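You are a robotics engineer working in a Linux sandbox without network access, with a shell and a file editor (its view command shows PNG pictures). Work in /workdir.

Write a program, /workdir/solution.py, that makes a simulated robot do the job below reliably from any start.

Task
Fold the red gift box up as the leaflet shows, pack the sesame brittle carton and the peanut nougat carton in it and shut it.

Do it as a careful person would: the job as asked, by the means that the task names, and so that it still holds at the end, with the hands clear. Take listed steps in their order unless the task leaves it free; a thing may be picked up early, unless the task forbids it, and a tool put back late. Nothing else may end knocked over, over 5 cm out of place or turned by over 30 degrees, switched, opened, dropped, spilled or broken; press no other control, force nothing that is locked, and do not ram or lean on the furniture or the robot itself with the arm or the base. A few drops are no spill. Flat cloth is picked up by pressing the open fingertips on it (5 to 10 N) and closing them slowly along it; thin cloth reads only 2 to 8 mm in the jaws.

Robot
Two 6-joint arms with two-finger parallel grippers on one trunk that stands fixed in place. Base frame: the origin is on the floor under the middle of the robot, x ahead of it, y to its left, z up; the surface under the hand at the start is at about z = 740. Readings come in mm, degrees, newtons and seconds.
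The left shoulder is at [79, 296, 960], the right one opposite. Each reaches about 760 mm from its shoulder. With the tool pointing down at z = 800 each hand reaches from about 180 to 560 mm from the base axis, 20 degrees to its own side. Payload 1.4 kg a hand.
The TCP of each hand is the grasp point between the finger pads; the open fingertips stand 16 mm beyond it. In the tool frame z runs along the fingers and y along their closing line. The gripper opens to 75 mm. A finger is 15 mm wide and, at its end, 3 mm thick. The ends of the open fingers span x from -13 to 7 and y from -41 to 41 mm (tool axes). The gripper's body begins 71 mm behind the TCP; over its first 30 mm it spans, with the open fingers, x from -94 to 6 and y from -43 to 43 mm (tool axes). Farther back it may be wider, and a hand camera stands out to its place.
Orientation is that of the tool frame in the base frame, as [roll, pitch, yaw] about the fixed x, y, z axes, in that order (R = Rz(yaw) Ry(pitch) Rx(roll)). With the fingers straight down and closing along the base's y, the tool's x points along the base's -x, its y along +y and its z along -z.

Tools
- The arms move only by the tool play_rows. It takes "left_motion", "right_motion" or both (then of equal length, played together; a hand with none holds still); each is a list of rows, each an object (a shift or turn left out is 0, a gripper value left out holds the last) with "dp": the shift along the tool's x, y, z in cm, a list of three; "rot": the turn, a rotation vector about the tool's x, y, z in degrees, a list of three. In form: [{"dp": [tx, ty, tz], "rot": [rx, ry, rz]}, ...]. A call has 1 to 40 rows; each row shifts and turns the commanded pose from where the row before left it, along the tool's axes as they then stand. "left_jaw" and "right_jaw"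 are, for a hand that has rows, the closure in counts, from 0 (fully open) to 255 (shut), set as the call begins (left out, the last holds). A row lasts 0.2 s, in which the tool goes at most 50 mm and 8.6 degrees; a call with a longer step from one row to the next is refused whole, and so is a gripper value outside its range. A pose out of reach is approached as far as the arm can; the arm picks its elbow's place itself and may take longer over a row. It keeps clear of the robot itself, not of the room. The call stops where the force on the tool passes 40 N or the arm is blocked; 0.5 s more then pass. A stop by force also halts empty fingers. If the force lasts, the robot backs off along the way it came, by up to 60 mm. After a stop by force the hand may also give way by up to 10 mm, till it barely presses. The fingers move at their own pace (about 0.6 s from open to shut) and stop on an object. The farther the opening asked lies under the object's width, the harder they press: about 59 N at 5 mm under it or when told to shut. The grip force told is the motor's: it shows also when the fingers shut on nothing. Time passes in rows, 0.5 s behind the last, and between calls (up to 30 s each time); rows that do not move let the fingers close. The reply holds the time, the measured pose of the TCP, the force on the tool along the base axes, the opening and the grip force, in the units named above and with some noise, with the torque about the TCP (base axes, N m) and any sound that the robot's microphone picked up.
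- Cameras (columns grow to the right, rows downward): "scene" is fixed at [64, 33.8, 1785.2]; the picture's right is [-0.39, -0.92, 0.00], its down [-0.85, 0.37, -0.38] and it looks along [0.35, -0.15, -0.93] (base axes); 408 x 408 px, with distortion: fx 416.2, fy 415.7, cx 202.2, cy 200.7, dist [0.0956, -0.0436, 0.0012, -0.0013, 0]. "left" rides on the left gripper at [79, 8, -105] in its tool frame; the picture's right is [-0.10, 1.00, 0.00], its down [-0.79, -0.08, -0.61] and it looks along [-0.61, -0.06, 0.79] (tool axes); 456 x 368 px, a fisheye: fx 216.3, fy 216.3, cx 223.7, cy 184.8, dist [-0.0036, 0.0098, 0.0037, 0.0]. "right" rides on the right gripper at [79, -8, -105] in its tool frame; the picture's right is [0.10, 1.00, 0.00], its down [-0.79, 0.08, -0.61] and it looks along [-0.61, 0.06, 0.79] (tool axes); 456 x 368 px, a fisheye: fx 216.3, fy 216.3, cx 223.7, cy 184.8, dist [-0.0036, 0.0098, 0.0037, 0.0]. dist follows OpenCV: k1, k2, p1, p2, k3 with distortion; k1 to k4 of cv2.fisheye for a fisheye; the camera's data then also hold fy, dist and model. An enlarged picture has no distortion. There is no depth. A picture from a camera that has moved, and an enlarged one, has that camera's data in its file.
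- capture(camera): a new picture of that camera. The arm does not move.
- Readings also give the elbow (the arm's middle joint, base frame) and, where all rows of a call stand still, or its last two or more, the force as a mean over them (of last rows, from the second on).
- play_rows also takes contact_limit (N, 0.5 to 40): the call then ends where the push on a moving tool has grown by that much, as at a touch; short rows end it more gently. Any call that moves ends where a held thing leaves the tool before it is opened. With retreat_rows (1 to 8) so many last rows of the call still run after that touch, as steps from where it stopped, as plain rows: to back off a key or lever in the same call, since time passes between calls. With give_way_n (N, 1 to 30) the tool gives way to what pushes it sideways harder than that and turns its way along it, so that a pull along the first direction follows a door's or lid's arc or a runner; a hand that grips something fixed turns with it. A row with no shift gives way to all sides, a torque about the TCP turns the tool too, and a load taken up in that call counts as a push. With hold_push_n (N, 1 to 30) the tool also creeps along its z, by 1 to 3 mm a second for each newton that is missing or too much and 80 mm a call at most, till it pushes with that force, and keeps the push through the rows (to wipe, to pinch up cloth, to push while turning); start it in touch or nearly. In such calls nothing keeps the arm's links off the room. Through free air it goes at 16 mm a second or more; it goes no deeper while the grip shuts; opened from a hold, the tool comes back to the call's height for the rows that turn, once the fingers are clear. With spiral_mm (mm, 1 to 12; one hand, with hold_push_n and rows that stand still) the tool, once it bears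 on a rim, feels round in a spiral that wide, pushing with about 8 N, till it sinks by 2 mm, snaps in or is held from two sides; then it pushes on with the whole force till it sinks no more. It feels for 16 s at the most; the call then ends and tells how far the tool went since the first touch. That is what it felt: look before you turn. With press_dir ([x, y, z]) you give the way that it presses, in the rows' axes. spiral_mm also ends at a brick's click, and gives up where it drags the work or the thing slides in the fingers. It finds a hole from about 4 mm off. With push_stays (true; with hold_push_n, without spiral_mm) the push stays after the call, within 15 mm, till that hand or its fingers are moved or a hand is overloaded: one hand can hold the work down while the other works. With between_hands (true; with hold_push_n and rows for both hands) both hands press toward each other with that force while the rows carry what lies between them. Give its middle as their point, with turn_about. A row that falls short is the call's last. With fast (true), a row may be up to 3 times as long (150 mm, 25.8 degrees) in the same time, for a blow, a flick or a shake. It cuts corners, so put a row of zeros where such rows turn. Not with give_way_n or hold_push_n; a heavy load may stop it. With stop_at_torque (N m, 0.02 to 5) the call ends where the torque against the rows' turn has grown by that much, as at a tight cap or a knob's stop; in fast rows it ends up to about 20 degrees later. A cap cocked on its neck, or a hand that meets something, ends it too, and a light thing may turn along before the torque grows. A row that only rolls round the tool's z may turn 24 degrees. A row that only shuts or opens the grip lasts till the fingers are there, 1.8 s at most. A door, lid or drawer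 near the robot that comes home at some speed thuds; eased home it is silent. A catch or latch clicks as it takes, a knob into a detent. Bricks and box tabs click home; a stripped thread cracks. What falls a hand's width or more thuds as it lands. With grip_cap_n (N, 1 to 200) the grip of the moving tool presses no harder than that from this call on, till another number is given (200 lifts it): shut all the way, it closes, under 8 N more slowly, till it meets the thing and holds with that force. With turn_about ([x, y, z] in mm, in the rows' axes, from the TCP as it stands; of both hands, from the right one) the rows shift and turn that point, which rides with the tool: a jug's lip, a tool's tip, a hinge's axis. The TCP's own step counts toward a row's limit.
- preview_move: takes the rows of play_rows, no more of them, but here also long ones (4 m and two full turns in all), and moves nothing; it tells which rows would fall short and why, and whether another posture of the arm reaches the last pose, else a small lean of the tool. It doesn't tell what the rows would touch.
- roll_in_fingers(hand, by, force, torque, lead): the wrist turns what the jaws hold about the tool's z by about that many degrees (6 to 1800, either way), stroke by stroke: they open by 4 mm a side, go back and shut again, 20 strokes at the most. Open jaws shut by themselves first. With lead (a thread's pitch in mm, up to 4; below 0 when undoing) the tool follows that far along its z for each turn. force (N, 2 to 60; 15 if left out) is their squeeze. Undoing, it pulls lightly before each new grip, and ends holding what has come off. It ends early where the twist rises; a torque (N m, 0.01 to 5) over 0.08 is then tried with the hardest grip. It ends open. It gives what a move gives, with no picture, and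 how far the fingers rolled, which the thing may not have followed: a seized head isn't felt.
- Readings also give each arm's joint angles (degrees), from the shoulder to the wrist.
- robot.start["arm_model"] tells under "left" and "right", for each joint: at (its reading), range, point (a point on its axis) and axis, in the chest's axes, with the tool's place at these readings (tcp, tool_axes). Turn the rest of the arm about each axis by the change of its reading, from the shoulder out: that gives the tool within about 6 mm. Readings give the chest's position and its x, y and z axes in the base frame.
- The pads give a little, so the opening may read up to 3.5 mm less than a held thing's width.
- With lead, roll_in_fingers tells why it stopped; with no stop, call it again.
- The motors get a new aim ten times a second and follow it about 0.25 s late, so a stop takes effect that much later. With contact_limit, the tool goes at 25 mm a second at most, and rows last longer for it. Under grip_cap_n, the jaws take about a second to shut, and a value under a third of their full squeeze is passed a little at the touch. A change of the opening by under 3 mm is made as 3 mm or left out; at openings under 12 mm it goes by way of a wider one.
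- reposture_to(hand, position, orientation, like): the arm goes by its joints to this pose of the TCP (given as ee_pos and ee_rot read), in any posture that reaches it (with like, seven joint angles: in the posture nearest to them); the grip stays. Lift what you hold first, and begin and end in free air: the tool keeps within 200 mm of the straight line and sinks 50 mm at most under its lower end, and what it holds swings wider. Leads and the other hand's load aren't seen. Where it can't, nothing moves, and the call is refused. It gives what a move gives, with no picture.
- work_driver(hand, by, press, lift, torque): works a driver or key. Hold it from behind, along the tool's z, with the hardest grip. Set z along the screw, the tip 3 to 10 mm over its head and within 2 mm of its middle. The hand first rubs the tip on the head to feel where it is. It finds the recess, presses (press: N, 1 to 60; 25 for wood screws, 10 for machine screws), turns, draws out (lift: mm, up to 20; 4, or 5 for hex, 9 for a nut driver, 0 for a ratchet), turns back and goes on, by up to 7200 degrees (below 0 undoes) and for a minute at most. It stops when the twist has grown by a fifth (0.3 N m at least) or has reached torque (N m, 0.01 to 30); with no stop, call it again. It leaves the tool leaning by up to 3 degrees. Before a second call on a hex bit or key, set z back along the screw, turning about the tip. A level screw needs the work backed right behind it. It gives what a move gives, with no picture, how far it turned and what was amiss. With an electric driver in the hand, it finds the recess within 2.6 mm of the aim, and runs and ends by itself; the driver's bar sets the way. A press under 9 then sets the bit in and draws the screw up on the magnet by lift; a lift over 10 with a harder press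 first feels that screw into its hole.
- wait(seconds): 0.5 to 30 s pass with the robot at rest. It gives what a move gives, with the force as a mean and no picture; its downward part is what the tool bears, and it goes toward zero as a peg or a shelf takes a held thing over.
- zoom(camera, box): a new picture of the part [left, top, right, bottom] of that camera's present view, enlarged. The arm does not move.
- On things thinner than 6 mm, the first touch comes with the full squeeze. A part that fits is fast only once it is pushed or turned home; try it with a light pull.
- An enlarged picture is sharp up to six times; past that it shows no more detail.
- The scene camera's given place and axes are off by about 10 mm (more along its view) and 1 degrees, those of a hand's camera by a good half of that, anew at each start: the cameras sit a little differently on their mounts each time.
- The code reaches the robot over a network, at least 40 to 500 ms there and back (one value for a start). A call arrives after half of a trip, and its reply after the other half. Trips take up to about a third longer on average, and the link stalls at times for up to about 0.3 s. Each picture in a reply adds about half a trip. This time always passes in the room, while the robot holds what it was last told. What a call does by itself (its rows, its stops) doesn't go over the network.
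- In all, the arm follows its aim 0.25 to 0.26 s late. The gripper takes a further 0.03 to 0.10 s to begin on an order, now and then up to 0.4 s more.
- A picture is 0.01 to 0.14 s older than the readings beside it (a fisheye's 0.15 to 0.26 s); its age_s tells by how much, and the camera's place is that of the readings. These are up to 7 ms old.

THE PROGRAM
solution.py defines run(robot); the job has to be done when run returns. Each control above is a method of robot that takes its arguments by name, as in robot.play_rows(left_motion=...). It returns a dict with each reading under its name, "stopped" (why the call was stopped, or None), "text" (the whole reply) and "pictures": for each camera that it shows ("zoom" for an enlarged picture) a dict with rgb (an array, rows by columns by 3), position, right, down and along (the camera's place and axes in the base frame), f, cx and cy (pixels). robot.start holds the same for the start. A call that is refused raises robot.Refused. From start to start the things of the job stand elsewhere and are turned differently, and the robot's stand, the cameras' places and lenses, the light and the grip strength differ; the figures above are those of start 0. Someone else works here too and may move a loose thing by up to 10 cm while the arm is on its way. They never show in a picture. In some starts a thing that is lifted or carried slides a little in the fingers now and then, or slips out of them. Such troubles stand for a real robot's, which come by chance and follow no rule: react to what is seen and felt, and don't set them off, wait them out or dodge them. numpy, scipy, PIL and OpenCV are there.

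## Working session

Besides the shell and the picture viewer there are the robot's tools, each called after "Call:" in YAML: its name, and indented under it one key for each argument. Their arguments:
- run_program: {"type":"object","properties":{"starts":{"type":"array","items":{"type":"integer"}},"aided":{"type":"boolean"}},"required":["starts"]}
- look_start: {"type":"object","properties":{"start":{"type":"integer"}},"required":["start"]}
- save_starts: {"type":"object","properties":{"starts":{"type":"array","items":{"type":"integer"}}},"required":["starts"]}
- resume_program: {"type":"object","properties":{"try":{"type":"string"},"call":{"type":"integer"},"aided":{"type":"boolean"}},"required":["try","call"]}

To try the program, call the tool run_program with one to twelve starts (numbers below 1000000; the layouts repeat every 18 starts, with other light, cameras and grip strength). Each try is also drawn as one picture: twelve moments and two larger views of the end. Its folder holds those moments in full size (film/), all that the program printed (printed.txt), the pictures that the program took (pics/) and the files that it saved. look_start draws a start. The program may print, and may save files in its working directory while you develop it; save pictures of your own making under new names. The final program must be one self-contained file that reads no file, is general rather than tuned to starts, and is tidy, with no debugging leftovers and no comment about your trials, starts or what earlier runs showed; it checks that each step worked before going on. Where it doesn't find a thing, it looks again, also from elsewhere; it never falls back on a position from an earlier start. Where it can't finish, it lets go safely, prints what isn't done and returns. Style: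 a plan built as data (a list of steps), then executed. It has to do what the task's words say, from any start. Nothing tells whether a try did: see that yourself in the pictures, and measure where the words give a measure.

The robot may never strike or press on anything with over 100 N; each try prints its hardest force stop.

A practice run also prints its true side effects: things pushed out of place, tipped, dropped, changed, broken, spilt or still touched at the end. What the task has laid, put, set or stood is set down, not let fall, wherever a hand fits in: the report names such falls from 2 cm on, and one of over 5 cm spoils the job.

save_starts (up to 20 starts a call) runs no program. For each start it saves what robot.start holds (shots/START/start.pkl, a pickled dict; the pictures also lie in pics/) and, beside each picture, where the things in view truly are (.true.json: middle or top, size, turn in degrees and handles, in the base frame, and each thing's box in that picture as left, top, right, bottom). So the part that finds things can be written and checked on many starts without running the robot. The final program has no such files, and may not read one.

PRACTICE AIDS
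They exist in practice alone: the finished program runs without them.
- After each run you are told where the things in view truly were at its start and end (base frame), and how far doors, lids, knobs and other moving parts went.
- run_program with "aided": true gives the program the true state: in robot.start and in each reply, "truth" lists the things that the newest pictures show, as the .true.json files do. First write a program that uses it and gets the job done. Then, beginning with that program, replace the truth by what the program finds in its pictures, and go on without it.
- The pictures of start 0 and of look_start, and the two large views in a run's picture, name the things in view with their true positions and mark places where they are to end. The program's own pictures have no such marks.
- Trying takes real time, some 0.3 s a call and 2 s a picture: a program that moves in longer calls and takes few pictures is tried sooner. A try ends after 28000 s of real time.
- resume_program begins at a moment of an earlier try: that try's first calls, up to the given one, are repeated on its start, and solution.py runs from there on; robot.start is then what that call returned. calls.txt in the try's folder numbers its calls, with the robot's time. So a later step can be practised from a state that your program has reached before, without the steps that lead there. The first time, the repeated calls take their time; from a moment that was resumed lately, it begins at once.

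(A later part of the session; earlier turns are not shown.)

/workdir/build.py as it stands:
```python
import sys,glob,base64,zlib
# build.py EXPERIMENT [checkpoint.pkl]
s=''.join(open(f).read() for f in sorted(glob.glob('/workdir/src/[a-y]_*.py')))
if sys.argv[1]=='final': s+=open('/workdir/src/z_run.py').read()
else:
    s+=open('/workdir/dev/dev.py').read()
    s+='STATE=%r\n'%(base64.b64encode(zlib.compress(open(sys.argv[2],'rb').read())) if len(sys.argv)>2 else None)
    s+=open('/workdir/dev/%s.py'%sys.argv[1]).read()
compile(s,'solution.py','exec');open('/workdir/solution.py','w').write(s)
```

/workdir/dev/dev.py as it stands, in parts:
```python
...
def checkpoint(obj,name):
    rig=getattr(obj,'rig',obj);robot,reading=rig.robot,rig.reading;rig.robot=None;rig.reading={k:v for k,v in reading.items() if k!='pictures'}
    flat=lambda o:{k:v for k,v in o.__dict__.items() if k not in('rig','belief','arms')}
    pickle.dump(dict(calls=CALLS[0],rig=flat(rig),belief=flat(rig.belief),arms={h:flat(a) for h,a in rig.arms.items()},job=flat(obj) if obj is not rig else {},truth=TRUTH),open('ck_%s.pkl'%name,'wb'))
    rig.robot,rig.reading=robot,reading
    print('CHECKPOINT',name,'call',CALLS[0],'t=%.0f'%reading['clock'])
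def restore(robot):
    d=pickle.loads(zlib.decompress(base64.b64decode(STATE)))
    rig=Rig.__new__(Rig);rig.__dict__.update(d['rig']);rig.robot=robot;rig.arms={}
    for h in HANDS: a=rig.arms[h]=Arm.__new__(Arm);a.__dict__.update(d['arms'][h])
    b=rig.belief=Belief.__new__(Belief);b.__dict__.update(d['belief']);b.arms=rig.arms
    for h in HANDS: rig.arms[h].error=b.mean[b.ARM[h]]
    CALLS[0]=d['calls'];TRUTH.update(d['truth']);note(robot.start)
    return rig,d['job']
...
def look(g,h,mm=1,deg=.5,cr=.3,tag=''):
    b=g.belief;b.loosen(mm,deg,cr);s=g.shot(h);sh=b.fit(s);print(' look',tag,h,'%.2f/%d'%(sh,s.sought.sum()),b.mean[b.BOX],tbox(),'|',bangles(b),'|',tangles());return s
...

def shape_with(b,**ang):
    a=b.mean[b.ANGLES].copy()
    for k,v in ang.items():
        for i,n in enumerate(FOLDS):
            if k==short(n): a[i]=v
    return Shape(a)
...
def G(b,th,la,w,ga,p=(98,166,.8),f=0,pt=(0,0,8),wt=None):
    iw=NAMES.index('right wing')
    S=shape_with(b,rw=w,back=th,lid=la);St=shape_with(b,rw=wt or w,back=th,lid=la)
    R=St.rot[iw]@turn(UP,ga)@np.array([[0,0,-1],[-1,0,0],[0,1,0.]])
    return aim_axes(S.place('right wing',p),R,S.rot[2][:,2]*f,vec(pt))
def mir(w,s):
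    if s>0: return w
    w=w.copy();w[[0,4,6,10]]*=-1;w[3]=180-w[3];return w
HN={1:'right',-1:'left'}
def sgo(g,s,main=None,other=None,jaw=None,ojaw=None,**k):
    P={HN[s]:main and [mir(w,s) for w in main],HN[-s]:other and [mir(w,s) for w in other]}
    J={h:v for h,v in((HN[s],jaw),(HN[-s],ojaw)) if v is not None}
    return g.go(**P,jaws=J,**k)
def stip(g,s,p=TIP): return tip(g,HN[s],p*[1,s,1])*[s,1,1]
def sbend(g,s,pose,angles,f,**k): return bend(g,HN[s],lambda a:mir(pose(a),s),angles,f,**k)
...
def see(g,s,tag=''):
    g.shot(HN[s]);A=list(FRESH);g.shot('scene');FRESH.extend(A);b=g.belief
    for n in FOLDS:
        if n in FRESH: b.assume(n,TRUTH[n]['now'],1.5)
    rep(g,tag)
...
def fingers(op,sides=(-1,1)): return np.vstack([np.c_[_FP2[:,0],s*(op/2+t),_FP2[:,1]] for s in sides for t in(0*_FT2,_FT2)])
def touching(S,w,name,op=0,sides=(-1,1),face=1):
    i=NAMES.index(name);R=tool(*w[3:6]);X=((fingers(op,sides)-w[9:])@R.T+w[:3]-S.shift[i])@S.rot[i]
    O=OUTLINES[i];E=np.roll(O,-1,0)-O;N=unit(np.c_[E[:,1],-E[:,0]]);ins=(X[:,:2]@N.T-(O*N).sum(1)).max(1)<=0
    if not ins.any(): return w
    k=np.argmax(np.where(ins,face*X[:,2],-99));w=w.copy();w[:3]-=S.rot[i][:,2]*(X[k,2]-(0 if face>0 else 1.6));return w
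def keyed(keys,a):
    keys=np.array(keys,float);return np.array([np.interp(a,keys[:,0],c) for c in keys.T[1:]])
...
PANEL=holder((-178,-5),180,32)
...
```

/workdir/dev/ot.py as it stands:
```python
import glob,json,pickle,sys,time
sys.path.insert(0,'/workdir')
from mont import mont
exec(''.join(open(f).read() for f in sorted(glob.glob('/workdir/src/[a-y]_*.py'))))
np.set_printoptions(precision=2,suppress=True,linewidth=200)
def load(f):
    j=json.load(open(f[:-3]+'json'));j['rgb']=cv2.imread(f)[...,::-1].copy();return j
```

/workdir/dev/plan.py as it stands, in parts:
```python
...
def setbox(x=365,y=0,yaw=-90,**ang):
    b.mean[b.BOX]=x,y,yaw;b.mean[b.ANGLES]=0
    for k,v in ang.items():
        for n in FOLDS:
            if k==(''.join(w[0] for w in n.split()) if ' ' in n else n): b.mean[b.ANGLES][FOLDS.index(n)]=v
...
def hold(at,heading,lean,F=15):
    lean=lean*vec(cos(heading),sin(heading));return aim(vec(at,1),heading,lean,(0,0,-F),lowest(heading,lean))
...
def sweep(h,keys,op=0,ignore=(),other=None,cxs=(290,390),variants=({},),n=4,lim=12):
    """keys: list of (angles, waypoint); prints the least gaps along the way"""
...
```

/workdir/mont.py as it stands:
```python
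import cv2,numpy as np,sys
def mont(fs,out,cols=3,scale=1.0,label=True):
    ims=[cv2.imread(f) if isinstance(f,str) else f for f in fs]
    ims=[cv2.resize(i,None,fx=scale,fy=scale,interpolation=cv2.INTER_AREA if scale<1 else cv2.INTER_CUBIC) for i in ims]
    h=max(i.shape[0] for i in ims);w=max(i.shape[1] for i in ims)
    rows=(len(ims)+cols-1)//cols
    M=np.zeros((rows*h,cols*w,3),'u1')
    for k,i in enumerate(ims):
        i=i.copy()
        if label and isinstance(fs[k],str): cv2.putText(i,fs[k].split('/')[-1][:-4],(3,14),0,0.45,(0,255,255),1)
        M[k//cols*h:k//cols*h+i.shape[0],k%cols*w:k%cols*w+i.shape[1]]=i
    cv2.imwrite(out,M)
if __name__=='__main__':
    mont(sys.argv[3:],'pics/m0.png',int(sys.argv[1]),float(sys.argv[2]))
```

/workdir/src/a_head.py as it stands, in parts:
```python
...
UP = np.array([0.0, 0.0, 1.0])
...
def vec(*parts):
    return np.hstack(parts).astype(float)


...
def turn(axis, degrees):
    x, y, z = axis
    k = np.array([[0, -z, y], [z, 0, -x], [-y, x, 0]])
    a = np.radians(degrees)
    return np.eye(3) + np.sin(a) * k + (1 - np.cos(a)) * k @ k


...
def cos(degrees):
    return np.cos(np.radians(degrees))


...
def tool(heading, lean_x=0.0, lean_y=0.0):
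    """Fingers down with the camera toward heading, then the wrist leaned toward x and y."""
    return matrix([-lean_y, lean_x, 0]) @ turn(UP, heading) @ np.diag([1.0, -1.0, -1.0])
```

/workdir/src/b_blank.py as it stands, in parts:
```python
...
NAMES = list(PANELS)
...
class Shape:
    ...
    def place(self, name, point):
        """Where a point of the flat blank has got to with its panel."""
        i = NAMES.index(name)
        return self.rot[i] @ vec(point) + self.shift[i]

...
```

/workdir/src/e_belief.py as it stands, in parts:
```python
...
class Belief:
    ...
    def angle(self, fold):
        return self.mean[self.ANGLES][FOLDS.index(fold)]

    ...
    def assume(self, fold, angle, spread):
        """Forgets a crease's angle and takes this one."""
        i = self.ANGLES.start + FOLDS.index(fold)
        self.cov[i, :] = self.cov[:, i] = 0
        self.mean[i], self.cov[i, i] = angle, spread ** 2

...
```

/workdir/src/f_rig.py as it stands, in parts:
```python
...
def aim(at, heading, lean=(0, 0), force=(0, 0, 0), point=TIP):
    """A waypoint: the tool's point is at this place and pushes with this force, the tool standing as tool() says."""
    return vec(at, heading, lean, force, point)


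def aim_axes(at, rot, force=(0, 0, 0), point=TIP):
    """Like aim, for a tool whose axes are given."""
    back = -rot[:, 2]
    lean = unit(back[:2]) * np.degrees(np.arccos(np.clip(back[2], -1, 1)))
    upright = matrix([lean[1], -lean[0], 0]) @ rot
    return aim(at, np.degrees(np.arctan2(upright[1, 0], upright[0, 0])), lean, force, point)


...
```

Call:
resume_program:
  try: "040_start14"
  call: 152
  aided: true

```text
start 14: the program ran to its end; ended at 334 s after 54 calls; force stops 0; side effects: gift box right inner is still touched; picture: runs/041_start14/film.png
truly, at the start (base frame, mm): red gift box middle [423.0, 9.0, 741.0], turned -83.0 degrees; sesame brittle carton middle [407.0, 272.0, 749.0], turned 161.0 degrees; red gift box inside top [427.0, 9.0, 742.0], turned -83.0 degrees; peanut nougat carton middle [515.0, 231.0, 749.0], turned -90.0 degrees; price ticket middle [436.0, -440.0, 768.0], turned -90.0 degrees; ticket rest middle [435.0, -440.0, 749.0], turned -90.0 degrees; catch cup middle [385.0, -549.0, 757.0], turned -82.0 degrees; wheel housing middle [515.0, -540.0, 783.0], turned -96.0 degrees; red gift box left inner wall middle [403.0, 177.0, 741.0], turned to 0.0 degrees (shut 90.0, open 0.0); red gift box left wall top middle [406.0, 147.0, 741.0], turned to 0.0 degrees (shut 90.0, open 0.0); red gift box left front ear middle [331.0, 98.0, 741.0], turned to -0.0 degrees (shut 90.0, open 0.0); red gift box left outer wall middle [410.0, 116.0, 741.0], turned to -0.0 degrees (shut 90.0, open 0.0); green lead middle [422.0, 440.0, 742.0]; dispenser stand middle [483.0, -680.0, 790.0], turned -90.0 degrees; red gift box left back ear middle [491.0, 117.0, 741.0], turned to 0.0 degrees (shut 90.0, open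 0.0); red gift box front wall middle [342.0, -1.0, 741.0], turned to 0.0 degrees (shut 90.0, open 0.0)
truly, at the end (base frame, mm): red gift box middle [398.0, 0.0, 741.0], turned -88.0 degrees; sesame brittle carton middle [407.0, 272.0, 749.0], turned 161.0 degrees; red gift box inside top [402.0, 0.0, 742.0], turned -88.0 degrees; peanut nougat carton middle [515.0, 231.0, 749.0], turned -90.0 degrees; red gift box right inner wall middle [405.0, -170.0, 741.0], turned to 0.3 degrees (shut 90.0, open 0.0); red gift box right wall top middle [404.0, -139.0, 741.0], turned to -0.3 degrees (shut 90.0, open 0.0); red gift box right outer wall middle [402.0, -108.0, 741.0], turned to -0.0 degrees (shut 90.0, open 0.0); red gift box right front ear middle [363.0, -79.0, 774.0], turned to 86.1 degrees (shut 90.0, open 0.0); red gift box right back ear middle [442.0, -77.0, 775.0], turned to 84.3 degrees (shut 90.0, open 0.0); red gift box left inner wall middle [391.0, 169.0, 741.0], turned to 0.5 degrees (shut 90.0, open 0.0); red gift box left front ear middle [356.0, 76.0, 774.0], turned to 85.3 degrees (shut 90.0, open 0.0); red gift box left wall top middle [392.0, 139.0, 741.0], turned to -0.5 degrees (shut 90.0, open 0.0); red gift box right lid wing middle [508.0, -85.0, 839.0], turned to 23.4 degrees (shut 90.0, open 0.0); red gift box left outer wall middle [393.0, 107.0, 741.0], turned to 0.0 degrees (shut 90.0, open 0.0); red gift box left back ear middle [435.0, 79.0, 775.0], turned to 86.4 degrees (shut 90.0, open 0.0); red gift box front wall middle [337.0, -3.0, 769.0], turned to 74.5 degrees (shut 90.0, open 0.0)
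truly, parts that move: red gift box left inner wall turns from 90 (shut) to 0 (open) degrees: 0 at the start, 0 to 0.8 on the way, 0.5 at the end; red gift box left wall top turns from 90 (shut) to 0 (open) degrees: 0 at the start, -0.7 to 0 on the way, -0.5 at the end; red gift box left front ear turns from 90 (shut) to 0 (open) degrees: -0 at the start, -1.3 to 159.4 on the way, 85.3 at the end; red gift box left outer wall turns from 90 (shut) to 0 (open) degrees: -0 at the start, -0.4 to -0 on the way, 0 at the end; red gift box left back ear turns from 90 (shut) to 0 (open) degrees: 0 at the start, -13 to 161.3 on the way, 86.4 at the end; red gift box front wall turns from 90 (shut) to 0 (open) degrees: 0 at the start, 0 to 121.6 on the way, 74.5 at the end; red gift box right front ear turns from 90 (shut) to 0 (open) degrees: -0.8 at the start, -0.8 to 160.9 on the way, 86.1 at the end; red gift box left lid wing turns from 90 (shut) to 0 (open) degrees: 0.7 at the start, 0.7 to 0.7 on the way, 0.7 at the end
7 lfe=-1.3 lbe=-12.9 rt=1.1 ri=1.1 rfe=149.1 rbe=84.4 ([398.0, 0.0, 741.0], -87.0, 0)
    162 f=0.3 lag=-0.6 [-2.   1.3  1.6] [ 2.9 -2.4 -0.3]
 t=274  front=75.2 back=77.7 lfe=-1.3 lbe=-12.9 rt=1.1 ri=1.1 rfe=160.9 rbe=84.4 ([398.0, 0.0, 741.0], -87.0, 0)
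rest t=280  lfe=-1.3 lbe=-12.8 rt=1.1 ri=1.1 rfe=86.2 rbe=84.4 rw=23.5 ([398.0, 0.0, 741.0], -87.0, 0)
 look  right 0.98/172 [398.2  -1.7 -87.5] ([398.0, 0.0, 741.0], -87.0, 0) | front=75.0(1.3) back=77.5(0.8) lid=-26.5(0.8) lbe=-12.8(1.5) rfe=86.2(1.5) rbe=84.4(1.5) rw=23.5(0.6) | lfe=-1.3 lbe=-12.8 rt=1.1 ri=1.1 rfe=86.2 rbe=84.4 rw=23.5
CHECKPOINT ears2 call 169 t=280
 look  left 0.99/93 [397.8  -0.3 -87.7] ([398.0, 0.0, 741.0], -88.0, 0) | front=74.9(1.3) back=77.6(0.7) lid=-26.5(0.8) lbe=-13.1(1.3) rfe=86.2(1.5) rbe=84.4(1.5) rw=23.4(0.7) | lfe=-1.2 lbe=-12.8 rfe=86.1 rbe=84.4 rw=23.5
ear 110 [61.5 23.4 28.3] t=300  front=75.0 back=82.1 lfe=-1.2 lbe=117.1 rfe=86.1 ([398.0, 0.0, 741.0], -88.0, 0)
    130 f=1.2 lag=-8.4 [-6.9 -5.1 -3.2] [-2.7 -2.3  1.2]
 t=301  front=75.0 back=70.7 lid=-26.8 lfe=-1.2 lbe=136.1 rfe=86.1 ([398.0, 0.0, 741.0], -88.0, 0)
    150 f=0.2 lag=-1.6 [-0.7 -1.4  1.2] [-2.5 -3.1  1.2]
 t=303  front=75.0 back=70.7 lid=-26.8 lfe=-1.2 lbe=148.6 rfe=86.1 ([398.0, 0.0, 741.0], -88.0, 0)
    165 f=0.0 lag=-0.2 [-0.3 -0.   0.5] [-2.4 -2.7  1.1]
 t=304  front=75.0 back=69.9 lid=-26.8 lfe=-1.2 lbe=161.3 rfe=86.1 ([398.0, 0.0, 741.0], -88.0, 0)
rest t=312  front=75.0 lfe=-1.2 lbe=86.4 rfe=86.1 rbe=84.3 rw=23.5 ([398.0, 0.0, 741.0], -88.0, 0)
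ear 115 [ 59.  -17.4  24.5] t=322  front=76.6 back=70.2 lfe=118.7 lbe=86.4 rfe=86.1 rbe=84.3 ([398.0, 0.0, 741.0], -88.0, 0)
    132 f=1.2 lag=-5.3 [-5.6  1.3  2. ] [-0.1  1.4  0.5]
 t=324  front=75.2 back=70.2 lfe=134.2 lbe=86.4 rfe=86.1 rbe=84.3 ([398.0, 0.0, 741.0], -88.0, 0)
    148 f=0.6 lag=-1.3 [-1.9 -0.1  2.4] [-2.4 -2.1  0.6]
 t=325  front=74.6 back=70.2 lfe=147.4 lbe=86.4 rfe=86.1 rbe=84.3 ([398.0, 0.0, 741.0], -88.0, 0)
    162 f=0.4 lag=0.1 [-1.2 -1.2  2.5] [-1.4 -0.9  0.9]
 t=327  front=74.5 back=70.2 lfe=159.4 lbe=86.4 rfe=86.1 rbe=84.3 ([398.0, 0.0, 741.0], -88.0, 0)
rest t=333  front=74.5 lfe=85.3 lbe=86.4 rfe=86.1 rbe=84.3 rw=23.4 ([398.0, 0.0, 741.0], -88.0, 0)
 look  left 0.96/193 [396.9   0.4 -87.4] ([398.0, 0.0, 741.0], -88.0, 0) | front=73.9(0.8) back=69.8(0.8) lid=-26.9(1.0) lfe=85.3(1.5) lbe=86.4(1.5) rfe=86.1(1.5) rbe=84.3(1.5) rw=23.4(1.5) | front=74.5 lfe=85.3 lbe=86.4 rfe=86.1 rbe=84.3 rw=23.4
CHECKPOINT ears4 call 206 t=333
```

```bash
cd /workdir && cat >> dev/dev.py <<'E'
#POSES
def P_ear(b,back,ear): return aim(shape_with(b,back=back,rbe=ear).place('right back ear',(76+32,53.5+33,.8)),-90,(8,-30))
def P_wall(y=-53.8,z=34,tilt=0):
    w=aim([-48,y,z],180,(-25,0));R=turn((0,1,0),-tilt);c=vec(-78,0,0)
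    return aim_axes(c+R@(w[:3]-c)+[0,0,tilt/4],R@tool(*w[3:6]))
RA=[(8,47,-18),(45,40,-18),(90,20,-20)]
def P_raise(b,al,be=0,f=0):
    o=keyed(RA,al);S=shape_with(b,ro=al,rt=be/2,ri=be/2)
    return touching(S,aim(S.place('right inner',(178,-18,-4)),-90,o,f*S.rot[NAMES.index('right inner')][:,2]),'right inner')
RB=[(45,30,-20),(90,25,-20),(150,20,-20),(180,12,-20),(220,0,-20),(270,0,-20)]
def P_roll(b,t,al=None,f=0,op=50):
    al=min(t,90) if al is None else al;be=t-al
    o=keyed(RB,t);S=shape_with(b,ro=al,rt=be/2,ri=be/2);pt=vec(1,op/2+1.5,16)
    return touching(S,aim(S.place('right inner',(181,-20,-3)),-90,o,f*S.rot[NAMES.index('right inner')][:,2],pt),'right inner',op,(1,))
#ENDPOSES
E
cat > dev/pl.py <<'E'
exec(open('/workdir/dev/plan.py').read())
def short(n): return "".join(w[0] for w in n.split()) if " " in n else n
_s=open('/workdir/dev/dev.py').read()
exec(_s[_s.index('def shape_with'):_s.index('def tip')]);exec(_s[_s.index('def mir'):_s.index('HN=')]);exec(_s[_s.index('def touching'):_s.index('FE=')]);exec(_s[_s.index('def G('):_s.index('def mir')])
for part in _s.split('#POSES')[1:]: exec(part.split('#ENDPOSES')[0])
HOME=aim([190,-50,130],-30,(15,-10))
setbox()
E
cat > /tmp/p3.py <<'E'
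exec(open('/workdir/dev/pl.py').read())
base=dict(front=75,back=70,lid=-27,rw=24,rbe=85,lbe=85,rfe=85,lfe=85)
print(tool(-90)[:,1])
K=[(dict(base,back=a),mir(P_ear(b,a,85),-1)) for a in(70,90)]
u=K[0][1].copy();u[:3]+=[0,-25,50]
sweep('left',[(base,mir(HOME,-1)),(base,u)]+K,24,('left back ear',('finger','left back ear')),other=(mir(hold((-178,-5),180,32),-1),75))
base.update(back=87)
sweep('left',[(base,P_wall(-60,90)),(base,P_wall(-60))],44,('front',),other=(mir(hold((-178,-5),180,32),-1),75),variants=({},{'lo':50},{'lo':60,'lt':10,'li':10}))
base.update(front=90)
K=[(dict(base,ro=a,rt=a/18,ri=a/18),P_raise(b,a,a/9)) for a in(10,25,40,55,70,80,90)]
for a,w in K: print(w[:6])
sweep('right',K,0,('right inner',('finger','right inner')),other=(P_wall(),0),n=2)
K=[(dict(base,ro=min(t,90),rt=max(0,t-90)/2,ri=max(0,t-90)/2),P_roll(b,t)) for t in(50,70,90,110,130,150,170,190,210,225)]
for a,w in K: print(w[:6])
sweep('right',K,50,('right inner',('finger','right inner')),other=(P_wall(),0),n=2)
K=[(dict(base,ro=90,rt=90,ri=90),aim([x,-20,22],-90,(0,-20))) for x in(70,76)]
sweep('right',K,8,('right inner',('finger','right inner'),'right outer'),other=(P_wall(),0),n=1)
E
python3 /tmp/p3.py
```

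```text
[-1. -0.  0.]
   left clear
   left clear
[181. -18.  -3. -90.  47. -18.]
[175. -18.  32. -90.  44. -18.]
[159. -18.  61. -90.  41. -18.]
[136. -18.  83. -90.  36. -18.]
[111. -18.  95. -90.  29. -19.]
[ 93. -18. 100. -90.  24. -20.]
[ 75. -18. 101. -90.  20. -20.]
   right finger/table=10@0.0,390
[150. -20.  75. -90.  29. -20.]
[116. -20.  97. -90.  27. -20.]
[ 81. -20. 104. -90.  25. -20.]
[ 66. -20. 102. -90.  23. -20.]
[ 53. -20.  96. -90.  22. -20.]
[ 42. -20.  86. -90.  20. -20.]
[ 36. -20.  72. -90.  15. -20.]
[ 34. -20.  58. -90.   9. -20.]
[ 38. -20.  44. -90.   3. -20.]
[ 43. -20.  35. -90.   0. -20.]
   right other/j5-j5=-23@9.0,290 other/finger-finger=9@7.5,390 tip/right_front_ear=12@7.0,390
   right other/j5-j5=-20@0.0,290 finger/right_top=2@0.0,390 finger/right_outer=4@1.0,390 finger/right_front_ear=5@1.0,290 tip/right_front_ear=6@1.0,290
```

```bash
cd /workdir && python3 - <<'E'
s=open('dev/dev.py').read()
s=s.replace("def P_wall(y=-53.8,z=34,tilt=0):\n    w=aim([-48,y,z],180,(-25,0))","def P_wall(y=-53.8,z=37,tilt=0):\n    w=aim([-46,y,z],180,(-29,0))")
s=s.replace("(150,20,-20),(180,12,-20),(220,0,-20),(270,0,-20)]","(150,20,-20),(180,15,-20),(220,11,-20),(270,0,-20)]")
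open('dev/dev.py','w').write(s)
E
python3 /tmp/p3.py | grep -v '^\['
cat > dev/i2.py <<'E'
def upright_back(g,s):
    b=g.belief;side=HN[s];ear=b.angle(side+' back ear');w=P_ear(b,b.angle('back'),ear);u=w.copy();u[:3]+=[0,-25,50]
    sgo(g,s,[u,w],jaw=26);sgo(g,s,[w],jaw=0,grip_cap_n=5,rest=5);print('ear pinch',g.reading[side+'_opening'])
    e=P_ear(b,92,ear);e[6:9]=0,-1,-1
    sgo(g,s,[P_ear(b,80,ear),e],speed=30,rest=1);see(g,s,'pushed %s'%stip(g,s))
    u=e.copy();u[:3]+=[0,-25,50];u[6:9]=0
    sgo(g,s,[e],jaw=26,rest=2);sgo(g,s,[u,HOME],rest=1);see(g,s,'rest')
def pinch_wall(g,s):
    """the hand that is not s pinches the front wall"""
    b=g.belief;y=-53.5-40*cos(b.angle('front'))
    sgo(g,s,None,[P_wall(y,100),P_wall(y)],ojaw=40,speed=100)
    sgo(g,s,None,[P_wall()],ojaw=0,speed=25,rest=4,grip_cap_n=200);print('wall pinch',g.reading[HN[-s]+'_opening'])
def free_wall(g,s):
    sgo(g,s,None,[P_wall()],ojaw=40,rest=2);sgo(g,s,None,[P_wall(z=100),mir(HOME,-1)],rest=1)
def raise_side(g,s):
    b=g.belief
    A=lambda x,z:aim([x,-18,z],-90,(47,-18))
    sgo(g,s,[A(225,70),A(215,8)],[P_wall(tilt=7)],jaw=0,rest=1);see(g,s,'tilted')
    sgo(g,s,[A(178,7)],speed=60)
    sgo(g,s,[P_raise(b,25,3,.3)],[P_wall()],speed=40);see(g,s,'25')
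    sgo(g,s,[P_raise(b,a,a/9,.6) for a in(40,55,70,80,92)],speed=60,rest=1);see(g,s,'92 %s'%stip(g,s))
    sgo(g,s,[P_raise(b,90,35,1)],speed=60,rest=10);see(g,s,'92+35 %s'%stip(g,s))
    w=P_raise(b,40,10);u=w.copy();u[:3]+=[35,0,25]
    sgo(g,s,[P_raise(b,80,10),P_raise(b,60,10),w,u,aim([200,-50,170],-30,(15,-10))],speed=80,rest=1);see(g,s,'rest')
def run(robot):
    g,_=restore(robot);b=g.belief
    upright_back(g,-1);look(g,'left')
    pinch_wall(g,1);sgo(g,-1,None,[PANEL(1),PANEL(70),mir(HOME,-1)],speed=100,rest=1);see(g,1,'pinched');checkpoint(g,'pinched')
    raise_side(g,1);look(g,'right');checkpoint(g,'outer1')
E
python3 build.py i2 runs/041_start14/ck_ears4.pkl
```

```text
   left clear
   left clear
   right finger/table=10@0.0,390
   right tip/right_front_ear=11@7.0,390 tip/right_outer=11@7.0,390
   right other/j5-j5=-7@0.0,290 finger/right_top=2@0.0,390 finger/right_outer=4@1.0,390 finger/right_front_ear=5@1.0,290 tip/right_front_ear=6@1.0,290
```

Call:
resume_program:
  try: "041_start14"
  call: 206
  aided: true

```text
start 14: the program ran to its end; ended at 381 s after 32 calls; force stops 0; side effects: gift box front is still touched; picture: runs/042_start14/film.png
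truly, at the start (base frame, mm): red gift box middle [423.0, 9.0, 741.0], turned -83.0 degrees; sesame brittle carton middle [407.0, 272.0, 749.0], turned 161.0 degrees; red gift box inside top [427.0, 9.0, 742.0], turned -83.0 degrees; peanut nougat carton middle [515.0, 231.0, 749.0], turned -90.0 degrees; price ticket middle [436.0, -440.0, 768.0], turned -90.0 degrees; ticket rest middle [435.0, -440.0, 749.0], turned -90.0 degrees; catch cup middle [385.0, -549.0, 757.0], turned -82.0 degrees; wheel housing middle [515.0, -540.0, 783.0], turned -96.0 degrees; red gift box left inner wall middle [403.0, 177.0, 741.0], turned to 0.0 degrees (shut 90.0, open 0.0); red gift box left wall top middle [406.0, 147.0, 741.0], turned to 0.0 degrees (shut 90.0, open 0.0); red gift box left front ear middle [331.0, 98.0, 741.0], turned to -0.0 degrees (shut 90.0, open 0.0); red gift box left outer wall middle [410.0, 116.0, 741.0], turned to -0.0 degrees (shut 90.0, open 0.0); green lead middle [422.0, 440.0, 742.0]; dispenser stand middle [483.0, -680.0, 790.0], turned -90.0 degrees; red gift box left back ear middle [491.0, 117.0, 741.0], turned to 0.0 degrees (shut 90.0, open 0.0); red gift box front wall middle [342.0, -1.0, 741.0], turned to 0.0 degrees (shut 90.0, open 0.0)
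truly, at the end (base frame, mm): red gift box middle [399.0, 4.0, 741.0], turned -87.0 degrees; sesame brittle carton middle [407.0, 272.0, 749.0], turned 161.0 degrees; red gift box inside top [403.0, 4.0, 742.0], turned -87.0 degrees; peanut nougat carton middle [515.0, 231.0, 749.0], turned -90.0 degrees; red gift box left front ear middle [364.0, 80.0, 769.0], turned to 85.1 degrees (shut 90.0, open 0.0); red gift box front wall middle [345.0, 1.0, 770.0], turned to 89.4 degrees (shut 90.0, open 0.0); red gift box left outer wall middle [393.0, 111.0, 742.0], turned to 0.7 degrees (shut 90.0, open 0.0); red gift box left back ear middle [434.0, 83.0, 775.0], turned to 86.3 degrees (shut 90.0, open 0.0); red gift box left wall top middle [392.0, 142.0, 743.0], turned to 0.2 degrees (shut 90.0, open 0.0); red gift box back wall middle [461.0, 7.0, 769.0], turned to 73.2 degrees (shut 90.0, open 0.0); red gift box right front ear middle [372.0, -75.0, 769.0], turned to 86.5 degrees (shut 90.0, open 0.0); red gift box left inner wall middle [390.0, 173.0, 744.0], turned to 0.5 degrees (shut 90.0, open 0.0); red gift box right inner wall middle [406.0, -134.0, 810.0], turned to 1.4 degrees (shut 90.0, open 0.0); red gift box right back ear middle [442.0, -73.0, 774.0], turned to 84.5 degrees (shut 90.0, open 0.0); red gift box right outer wall middle [404.0, -94.0, 763.0], turned to 47.8 degrees (shut 90.0, open 0.0); red gift box left lid wing middle [502.0, 100.0, 836.0], turned to 0.6 degrees (shut 90.0, open 0.0)
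truly, parts that move: red gift box left inner wall turns from 90 (shut) to 0 (open) degrees: 0 at the start, 0 to 0.8 on the way, 0.5 at the end; red gift box left wall top turns from 90 (shut) to 0 (open) degrees: 0 at the start, -0.7 to 0.2 on the way, 0.2 at the end; red gift box left front ear turns from 90 (shut) to 0 (open) degrees: -0 at the start, -1.3 to 159.4 on the way, 85.1 at the end; red gift box left outer wall turns from 90 (shut) to 0 (open) degrees: -0 at the start, -0.4 to 6.2 on the way, 0.7 at the end; red gift box left back ear turns from 90 (shut) to 0 (open) degrees: 0 at the start, -12.9 to 161.3 on the way, 86.3 at the end; red gift box front wall turns from 90 (shut) to 0 (open) degrees: 0 at the start, 0 to 90.1 on the way, 89.4 at the end; red gift box right front ear turns from 90 (shut) to 0 (open) degrees: 1.7 at the start, 1.7 to 160.9 on the way, 86.5 at the end; red gift box right inner wall turns from 90 (shut) to 0 (open) degrees: 1.1 at the start, 0.1 to 13.4 on the way, 1.4 at the end
ear pinch 1.4
pushed [76.6 32.6 37.4] t=342  front=74.5 back=72.7 lo=6.2 lfe=85.1 lbe=87.9 ro=-21.8 rt=6.8 ri=9.0 rfe=86.1 ([398.0, -3.0, 749.0], -88.0, 6)
rest t=348  lo=0.8 lfe=85.1 lbe=86.4 ro=-2.9 rt=1.2 ri=0.8 rfe=86.0 rbe=84.3 rw=23.4 ([398.0, 0.0, 742.0], -88.0, 1)
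 look  left 0.99/153 [396.4   0.9 -87.5] ([398.0, 0.0, 742.0], -88.0, 1) | front=74.4(0.7) back=72.5(0.8) lid=-27.0(0.9) lfe=85.1(1.5) lbe=86.4(1.5) ro=-2.9(1.5) rfe=86.0(1.5) rbe=84.3(1.5) rw=23.7(1.4) | lo=0.8 lfe=85.1 lbe=86.4 ro=-2.9 rt=1.2 ri=0.8 rfe=86.0 rbe=84.3 rw=23.4
wall pinch 1.6
pinched t=358  front=90.1 back=73.0 lfe=85.1 lbe=86.4 rfe=86.0 rbe=84.3 ([394.0, 0.0, 741.0], -87.0, 0)
CHECKPOINT pinched call 221 t=358
tilted t=363  front=88.8 back=73.2 lo=6.1 lfe=85.1 lbe=86.3 ro=-6.5 rfe=86.0 rbe=84.3 ([399.0, 2.0, 751.0], -87.0, 7)
25 t=367  front=89.4 back=73.2 lo=0.8 lfe=85.1 lbe=86.3 ro=14.3 rt=8.7 ri=8.2 rfe=86.0 rbe=84.3 ([399.0, 5.0, 741.0], -87.0, 0)
92 [ 70.5 -19.1  99.6] t=371  front=89.4 back=73.2 lo=0.8 lfe=85.1 lbe=86.3 ro=89.7 rt=6.3 ri=5.7 rfe=89.5 rbe=89.4 rw=23.3 ([399.0, 4.0, 741.0], -87.0, 0)
92+35 [ 59.7 -19.8  93.7] t=374  front=89.4 back=73.2 lfe=85.1 lbe=86.3 ro=90.5 rt=15.8 ri=13.4 rfe=90.1 rbe=91.3 rw=23.3 ([399.0, 4.0, 741.0], -87.0, 0)
rest t=380  front=89.4 back=73.2 lfe=85.1 lbe=86.3 ro=47.8 ri=1.4 rfe=86.5 rbe=84.5 ([399.0, 4.0, 741.0], -87.0, 0)
 look  right 0.84/159 [397.2   0.9 -87.4] ([399.0, 4.0, 741.0], -87.0, 0) | front=89.3(1.5) back=73.0(0.7) lid=-27.1(0.8) lfe=85.1(1.5) lbe=86.3(1.5) ro=47.6(0.8) rt=15.8(1.5) rfe=86.5(1.5) rbe=84.5(1.5) rw=23.3(0.8) | front=89.4 back=73.2 lfe=85.1 lbe=86.3 ro=47.8 ri=1.4 rfe=86.5 rbe=84.5
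CHECKPOINT outer1 call 238 t=380
```

```bash
cd /workdir && python3 - <<'E'
s=open('dev/dev.py').read()
s=s.replace("def P_ear(b,back,ear): return aim(shape_with(b,back=back,rbe=ear).place('right back ear',(76+32,53.5+33,.8)),-90,(8,-30))",
"""def P_ear(b,back,ear,F=(0,0,0)):
    S=shape_with(b,back=back,rbe=ear);R=S.rot[NAMES.index('right back ear')]@turn(UP,-35)@np.array([[1,0,0],[0,0,-1],[0,1,0.]])
    return aim_axes(S.place('right back ear',(76+30,53.5+33,.8)),R,F)""")
open('dev/dev.py','w').write(s)
E
cat > /tmp/p4.py <<'E'
exec(open('/workdir/dev/pl.py').read())
for a in(70,90): print(P_ear(b,a,86)[:6]); print(np.round(tool(*P_ear(b,a,86)[3:6]),2))
E
python3 /tmp/p4.py
```

```text
[ 78.  37.  42. -86.   2. -15.]
[[ 0. -1. -0.]
 [-1. -0.  0.]
 [-0.  0. -1.]]
[ 78.  24.  34. -86.   2. -35.]
[[ 0. -1. -0.]
 [-1. -0.  1.]
 [-1.  0. -1.]]
```

```bash
cd /workdir && python3 - <<'E'
s=open('dev/i2.py').read()
s=s[:s.index('def run')].replace("e=P_ear(b,92,ear);e[6:9]=0,-1,-1","e=P_ear(b,92,ear,(0,-.3,-1.5))").replace("grip_cap_n=5","grip_cap_n=20")
s+='''def roll_side(g,s):
    b=g.belief;side=HN[s];al=b.angle(side+' outer');b.assume(side+' top',4,3);b.assume(side+' inner',4,3)
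    w=P_roll(b,al+4,al-4);w[0]+=14;u=w.copy();u[:3]+=[15,0,60]
    sgo(g,s,[u,w],jaw=50)
    sgo(g,s,[P_roll(b,t,min(90,t-10),.8) for t in(al+10,80,100,120)],speed=60,rest=1);see(g,s,'120')
    sbend(g,s,lambda t:P_roll(b,t),(140,160,180,200,218),1.2,top=5,extra=lambda:see(g,s))
    free_wall(g,s);see(g,s,'free')
    sgo(g,s,[aim([75.6,-20,26],-90,(0,-20))],jaw=0,grip_cap_n=30,speed=30,rest=6);see(g,s,'pinch %s'%g.reading[side+'_opening'])
    sgo(g,s,[aim([75.6,-20,26],-90,(0,-20))],jaw=30,rest=3)
    sgo(g,s,[aim([75.6,-45,95],-90,(0,-20)),HOME],rest=1);see(g,s,'rest')
'''
open('dev/dev.py','a').write('\n'+s)
E
cat > dev/i3.py <<'E'
def run(robot):
    g,_=restore(robot);b=g.belief
    upright_back(g,-1);look(g,'left')
    pinch_wall(g,1);sgo(g,-1,None,[PANEL(1),PANEL(70),mir(HOME,-1)],speed=100,rest=1);look(g,'right',3,1)
    raise_side(g,1);b.assume('right top',2,2);look(g,'right',3,1);free_wall(g,1);look(g,'left');checkpoint(g,'outer1')
    pinch_wall(g,-1);look(g,'left',3,1);raise_side(g,-1);b.assume('left top',2,2);look(g,'left',3,1);checkpoint(g,'outer2')
    roll_side(g,-1);checkpoint(g,'inner1')
E
python3 build.py i3 runs/041_start14/ck_ears4.pkl
```

```text
(no output)
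```

Call:
resume_program:
  try: "041_start14"
  call: 206
  aided: true

```text
start 14: the program ran to its end; ended at 441 s after 84 calls; force stops 1, the hardest at 40 N; side effects: gift box right side is still touched; gift box left inner is still touched; picture: runs/043_start14/film.png
truly, at the start (base frame, mm): red gift box middle [423.0, 9.0, 741.0], turned -83.0 degrees; sesame brittle carton middle [407.0, 272.0, 749.0], turned 161.0 degrees; red gift box inside top [427.0, 9.0, 742.0], turned -83.0 degrees; peanut nougat carton middle [515.0, 231.0, 749.0], turned -90.0 degrees; price ticket middle [436.0, -440.0, 768.0], turned -90.0 degrees; ticket rest middle [435.0, -440.0, 749.0], turned -90.0 degrees; catch cup middle [385.0, -549.0, 757.0], turned -82.0 degrees; wheel housing middle [515.0, -540.0, 783.0], turned -96.0 degrees; red gift box left inner wall middle [403.0, 177.0, 741.0], turned to 0.0 degrees (shut 90.0, open 0.0); red gift box left wall top middle [406.0, 147.0, 741.0], turned to 0.0 degrees (shut 90.0, open 0.0); red gift box left front ear middle [331.0, 98.0, 741.0], turned to -0.0 degrees (shut 90.0, open 0.0); red gift box left outer wall middle [410.0, 116.0, 741.0], turned to -0.0 degrees (shut 90.0, open 0.0); green lead middle [422.0, 440.0, 742.0]; dispenser stand middle [483.0, -680.0, 790.0], turned -90.0 degrees; red gift box left back ear middle [491.0, 117.0, 741.0], turned to 0.0 degrees (shut 90.0, open 0.0); red gift box front wall middle [342.0, -1.0, 741.0], turned to 0.0 degrees (shut 90.0, open 0.0)
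truly, at the end (base frame, mm): red gift box middle [250.0, 171.0, 781.0], turned -137.0 degrees; sesame brittle carton middle [407.0, 272.0, 749.0], turned 161.0 degrees; red gift box inside top [253.0, 169.0, 779.0], turned -137.0 degrees; peanut nougat carton middle [515.0, 231.0, 749.0], turned -90.0 degrees; red gift box left inner wall middle [335.0, 183.0, 837.0], turned to 54.9 degrees (shut 90.0, open 0.0); red gift box left front ear middle [299.0, 209.0, 846.0], turned to 85.7 degrees (shut 90.0, open 0.0); red gift box left wall top middle [350.0, 209.0, 840.0], turned to 54.6 degrees (shut 90.0, open 0.0); red gift box left outer wall middle [327.0, 217.0, 821.0], turned to 54.0 degrees (shut 90.0, open 0.0); red gift box left back ear middle [337.0, 191.0, 793.0], turned to 86.7 degrees (shut 90.0, open 0.0); red gift box front wall middle [231.0, 165.0, 842.0], turned to 82.9 degrees (shut 90.0, open 0.0); red gift box left lid wing middle [411.0, 136.0, 789.0], turned to 0.6 degrees (shut 90.0, open 0.0); red gift box back wall middle [296.0, 136.0, 752.0], turned to 82.4 degrees (shut 90.0, open 0.0); red gift box lid middle [347.0, 77.0, 763.0], turned to -28.7 degrees (shut 90.0, open 0.0); red gift box right front ear middle [191.0, 106.0, 802.0], turned to 85.4 degrees (shut 90.0, open 0.0); red gift box right back ear middle [228.0, 89.0, 748.0], turned to 83.7 degrees (shut 90.0, open 0.0); red gift box right outer wall middle [194.0, 91.0, 766.0], turned to 51.7 degrees (shut 90.0, open 0.0)
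truly, parts that move: red gift box left inner wall turns from 90 (shut) to 0 (open) degrees: 0 at the start, 0 to 107.5 on the way, 54.9 at the end; red gift box left wall top turns from 90 (shut) to 0 (open) degrees: 0 at the start, -0.5 to 91.7 on the way, 54.6 at the end; red gift box left front ear turns from 90 (shut) to 0 (open) degrees: -0 at the start, -0 to 90.1 on the way, 85.7 at the end; red gift box left outer wall turns from 90 (shut) to 0 (open) degrees: -0 at the start, -0 to 90.5 on the way, 54 at the end; red gift box left back ear turns from 90 (shut) to 0 (open) degrees: 0 at the start, 0 to 90.2 on the way, 86.7 at the end; red gift box front wall turns from 90 (shut) to 0 (open) degrees: 0 at the start, 0 to 90.9 on the way, 82.9 at the end; red gift box right inner wall turns from 90 (shut) to 0 (open) degrees: 0.3 at the start, 0.3 to 13.7 on the way, 1.2 at the end; red gift box right wall top turns from 90 (shut) to 0 (open) degrees: -0.3 at the start, -0.3 to 19.8 on the way, 7.3 at the end
87.8 rbe=84.4 ([387.0, -8.0, 742.0], -88.0, 1)
92 [ 69.2 -16.9  94.1] t=402  front=90.6 lo=84.7 lt=21.7 li=8.1 lfe=89.3 lbe=88.4 ro=47.4 rt=7.5 ri=1.3 rfe=87.5 rbe=84.4 ([386.0, -7.0, 742.0], -88.0, 1)
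92+35 [ 58.2 -17.7  88.9] t=406  front=90.6 lo=90.4 lt=26.4 li=10.2 lfe=90.0 lbe=90.2 ro=47.4 rt=7.5 ri=1.3 rfe=87.6 rbe=84.4 ([386.0, -6.0, 742.0], -88.0, 1)
rest t=412  front=90.6 back=81.7 lid=-27.2 lo=47.3 li=2.8 lfe=87.6 lbe=86.4 ro=47.4 rt=7.5 ri=1.3 rfe=87.6 rbe=84.4 rw=23.4 ([385.0, -5.0, 742.0], -87.0, 1)
 look  left 0.84/125 [383.8  -2.9 -87. ] ([385.0, -5.0, 742.0], -87.0, 1) | front=90.4(1.5) back=81.8(0.9) lid=-27.0(1.1) lo=47.3(1.5) lt=2.0(2.0) li=2.8(1.5) lfe=87.6(1.5) lbe=86.4(1.5) ro=47.4(1.5) rt=7.5(1.5) rfe=87.6(1.5) rbe=84.4(1.5) rw=23.4(1.5) | front=90.6 back=81.7 lid=-27.2 li=2.8 lfe=87.6 lbe=86.4 ro=47.4 rt=7.5 ri=1.3 rfe=87.6 rbe=84.4 rw=23.4
CHECKPOINT outer2 call 260 t=412
120 t=419  front=90.6 lo=90.4 lt=24.1 li=9.1 lfe=90.0 lbe=90.1 ro=47.4 rt=7.5 ri=1.3 rfe=87.5 rbe=84.3 ([385.0, -4.0, 742.0], -87.0, 1)
    140 f=1.2 lag=-3.4 [ 3.7 -0.1  8.6] [-3.2 -3.7  2.6]
 t=421  front=90.6 lo=90.5 lt=40.2 li=14.3 lfe=90.1 lbe=90.2 ro=47.4 rt=7.5 ri=1.3 rfe=87.6 rbe=84.3 ([385.0, -4.0, 742.0], -87.0, 1)
    160 f=0.8 lag=-5.9 [ 5.3 -0.2  9. ] [-3.5 -1.8  1.7]
 t=422  front=90.6 lo=90.4 lt=63.1 li=15.2 lfe=90.0 lbe=90.2 ro=47.4 rt=7.5 ri=1.3 rfe=87.6 rbe=84.3 ([385.0, -4.0, 742.0], -87.0, 1)
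    180 f=0.1 lag=-5.7 [ 4.8 -1.1  6.3] [-2.8 -1.6  1.5]
 t=424  front=90.7 back=82.5 lo=90.4 lt=73.6 li=24.5 lfe=90.0 lbe=90.0 ro=47.4 rt=7.5 ri=1.3 rfe=87.6 rbe=84.3 ([385.0, -4.0, 742.0], -87.0, 1)
    200 f=0.0 lag=-2.7 [-1.5 -4.   3.2] [-3.  -1.6  1.6]
 t=426  front=90.7 back=83.2 lo=90.4 lt=84.1 li=28.2 lfe=89.9 lbe=89.9 ro=47.4 rt=7.5 ri=1.3 rfe=87.6 rbe=84.3 ([385.0, -4.0, 742.0], -87.0, 1)
    218 f=0.0 lag=-1.8 [-1.7 -3.7  3. ] [-0.1  0.4  2.1]
 t=427  front=90.7 back=83.8 lo=90.3 lt=89.9 li=40.0 lfe=89.8 lbe=89.8 ro=47.4 rt=7.5 ri=1.3 rfe=87.6 rbe=84.3 ([385.0, -4.0, 742.0], -87.0, 1)
free t=432  front=89.0 back=84.2 lid=-27.3 lo=90.1 lt=91.7 li=37.6 lfe=89.6 lbe=89.6 rt=7.4 ri=1.2 rfe=86.2 ([385.0, -3.0, 741.0], -87.0, 0)
pinch 12.2 t=435  front=88.2 back=84.8 lid=-27.6 lo=90.0 lt=72.8 li=107.5 lfe=89.5 lbe=89.5 rt=7.3 ri=1.2 rfe=85.6 ([387.0, -4.0, 741.0], -87.0, 0)
rest t=441  front=82.9 back=82.4 lid=-28.7 lo=54.0 lt=54.6 li=54.9 lfe=85.7 lbe=86.7 ro=51.7 rfe=85.4 rbe=83.7 ([250.0, 171.0, 781.0], -137.0, 57)
CHECKPOINT inner1 call 290 t=441
```

```bash
cd /workdir && cut -c1-230 runs/043_start14/printed.txt | head -22; grep -n '>>' runs/043_start14/printed.txt | cut -c1-400; ls runs/043_start14/pics | tail -30 | grep png | tr '\n' ' '; cd runs/043_start14/pics; python3 ../../../mont.py 3 1 $(ls *left.png | tail -8 | head -8 | sed 's/^/.\//' ) 2>/dev/null; cd /workdir; python3 mont.py 4 0.8 $(ls runs/043_start14/pics/*left.png | tail -8)
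```

```text
ear pinch 1.4
pushed [77.  24.9 31. ] t=342  front=74.5 back=92.0 lfe=85.2 lbe=86.8 ro=-1.2 rbe=84.3 ([398.0, 0.0, 741.0], -88.0, 0)
rest t=348  lfe=85.2 lbe=86.5 ro=-1.0 rfe=86.1 rbe=84.3 rw=23.4 ([398.0, 0.0, 741.0], -88.0, 0)
 look  left 0.99/122 [396.8   1.3 -87.4] ([398.0, 0.0, 741.0], -88.0, 0) | front=74.2(0.8) back=89.1(0.9) lid=-27.7(1.0) lfe=85.2(1.5) lbe=86.5(1.5) rfe=86.1(1.5) rbe=84.3(1.5) rw=23.4(1.5) | lfe=85.2 lbe=86.5 ro=-1.0 rfe=86.1 rbe
wall pinch 1.4
 look  right 0.96/188 [394.   -1.6 -87.3] ([394.0, 0.0, 741.0], -87.0, 0) | front=74.7(0.7) back=88.4(0.7) lid=-27.8(0.8) lfe=85.3(1.5) lbe=86.4(1.5) rfe=86.1(1.6) rbe=84.3(1.6) rw=22.5(0.9) | front=90.0 back=86.2 lid=-26.9 lfe=85
tilted t=363  front=88.8 back=85.3 lo=5.5 lfe=85.2 lbe=86.3 rfe=86.1 rbe=84.3 ([396.0, -1.0, 751.0], -87.0, 7)
25 t=367  front=89.2 back=84.7 lo=0.8 lfe=85.1 lbe=86.3 ro=16.8 rt=8.6 ri=7.9 rfe=86.0 rbe=84.3 ([395.0, -3.0, 741.0], -87.0, 0)
92 [ 71.1 -19.7  98.8] t=371  front=89.2 back=83.8 lfe=85.1 lbe=86.3 ro=90.4 rt=7.8 ri=6.8 rfe=90.0 rbe=90.0 rw=23.4 ([395.0, -2.0, 741.0], -87.0, 0)
92+35 [ 59.8 -19.8  93.9] t=374  front=89.3 back=83.8 lfe=85.1 lbe=86.3 ro=90.4 rt=19.8 ri=13.7 rfe=90.1 rbe=90.2 rw=23.4 ([395.0, -2.0, 741.0], -87.0, 0)
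rest t=380  front=89.2 back=83.8 lid=-26.9 lfe=85.1 lbe=86.3 ri=1.4 rfe=86.4 rbe=84.5 ([395.0, -3.0, 741.0], -87.0, 0)
 look  right 0.84/142 [393.2  -5.7 -87.3] ([395.0, -3.0, 741.0], -87.0, 0) | front=89.5(1.4) back=84.2(0.8) lid=-27.2(1.0) lfe=85.1(1.5) lbe=86.3(1.5) ro=90.1(1.4) rt=2.0(2.0) rfe=86.0(1.3) rbe=84.3(1.5) rw=23.8(0.7) | front=89.2 
 look  left 0.98/137 [393.7  -3.5 -87.3] ([395.0, -3.0, 741.0], -87.0, 0) | front=89.6(1.4) back=83.9(0.8) lid=-27.0(1.1) lfe=85.1(1.6) lbe=86.3(1.6) ro=90.1(1.4) rt=2.0(2.0) rfe=85.7(1.4) rbe=84.3(1.5) rw=23.6(0.7) | lfe=85.1 lbe
CHECKPOINT outer1 call 240 t=385
wall pinch 1.4
 look  left 0.96/101 [388.5  -2.  -86.9] ([390.0, -2.0, 741.0], -87.0, 0) | front=89.5(1.4) back=83.9(0.8) lid=-27.0(1.1) lfe=85.1(1.6) lbe=86.3(1.6) ro=90.1(1.4) rt=2.0(2.1) rfe=85.7(1.4) rbe=84.3(1.5) rw=23.5(0.8) | front=90.8 b
tilted t=395  front=88.0 back=82.3 lfe=85.1 ro=47.4 rt=7.5 ri=1.3 rfe=86.0 rbe=84.4 rw=23.4 ([388.0, -1.0, 752.0], -87.0, 7)
   >> 247 stopped in row 3 (left hand): the force on the tool passed its limit at 40 N (the readings are from after the stop); the commanded pose is now the measured one ['stopped in row 3 (left hand): the force on the tool passed
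25 t=398  front=90.9 back=81.8 lo=5.9 lt=11.0 li=10.7 lfe=85.1 lbe=86.2 ro=47.4 rt=7.5 ri=1.3 rfe=87.8 rbe=84.4 ([387.0, -8.0, 742.0], -88.0, 1)
92 [ 69.2 -16.9  94.1] t=402  front=90.6 lo=84.7 lt=21.7 li=8.1 lfe=89.3 lbe=88.4 ro=47.4 rt=7.5 ri=1.3 rfe=87.5 rbe=84.4 ([386.0, -7.0, 742.0], -88.0, 1)
92+35 [ 58.2 -17.7  88.9] t=406  front=90.6 lo=90.4 lt=26.4 li=10.2 lfe=90.0 lbe=90.2 ro=47.4 rt=7.5 ri=1.3 rfe=87.6 rbe=84.4 ([386.0, -6.0, 742.0], -88.0, 1)
rest t=412  front=90.6 back=81.7 lid=-27.2 lo=47.3 li=2.8 lfe=87.6 lbe=86.4 ro=47.4 rt=7.5 ri=1.3 rfe=87.6 rbe=84.4 rw=23.4 ([385.0, -5.0, 742.0], -87.0, 1)
18:   >> 247 stopped in row 3 (left hand): the force on the tool passed its limit at 40 N (the readings are from after the stop); the commanded pose is now the measured one ['stopped in row 3 (left hand): the force on the tool passed its limit at 40 N (the readings are from after the stop); the commanded pose is now the measured one']
309_scene.png 311_left.png 312_scene.png 314_left.png 315_scene.png 317_left.png 318_scene.png 320_left.png 321_scene.png 324_left.png 325_scene.png 327_left.png 328_scene.png 331_left.png 332_scene.png 
```

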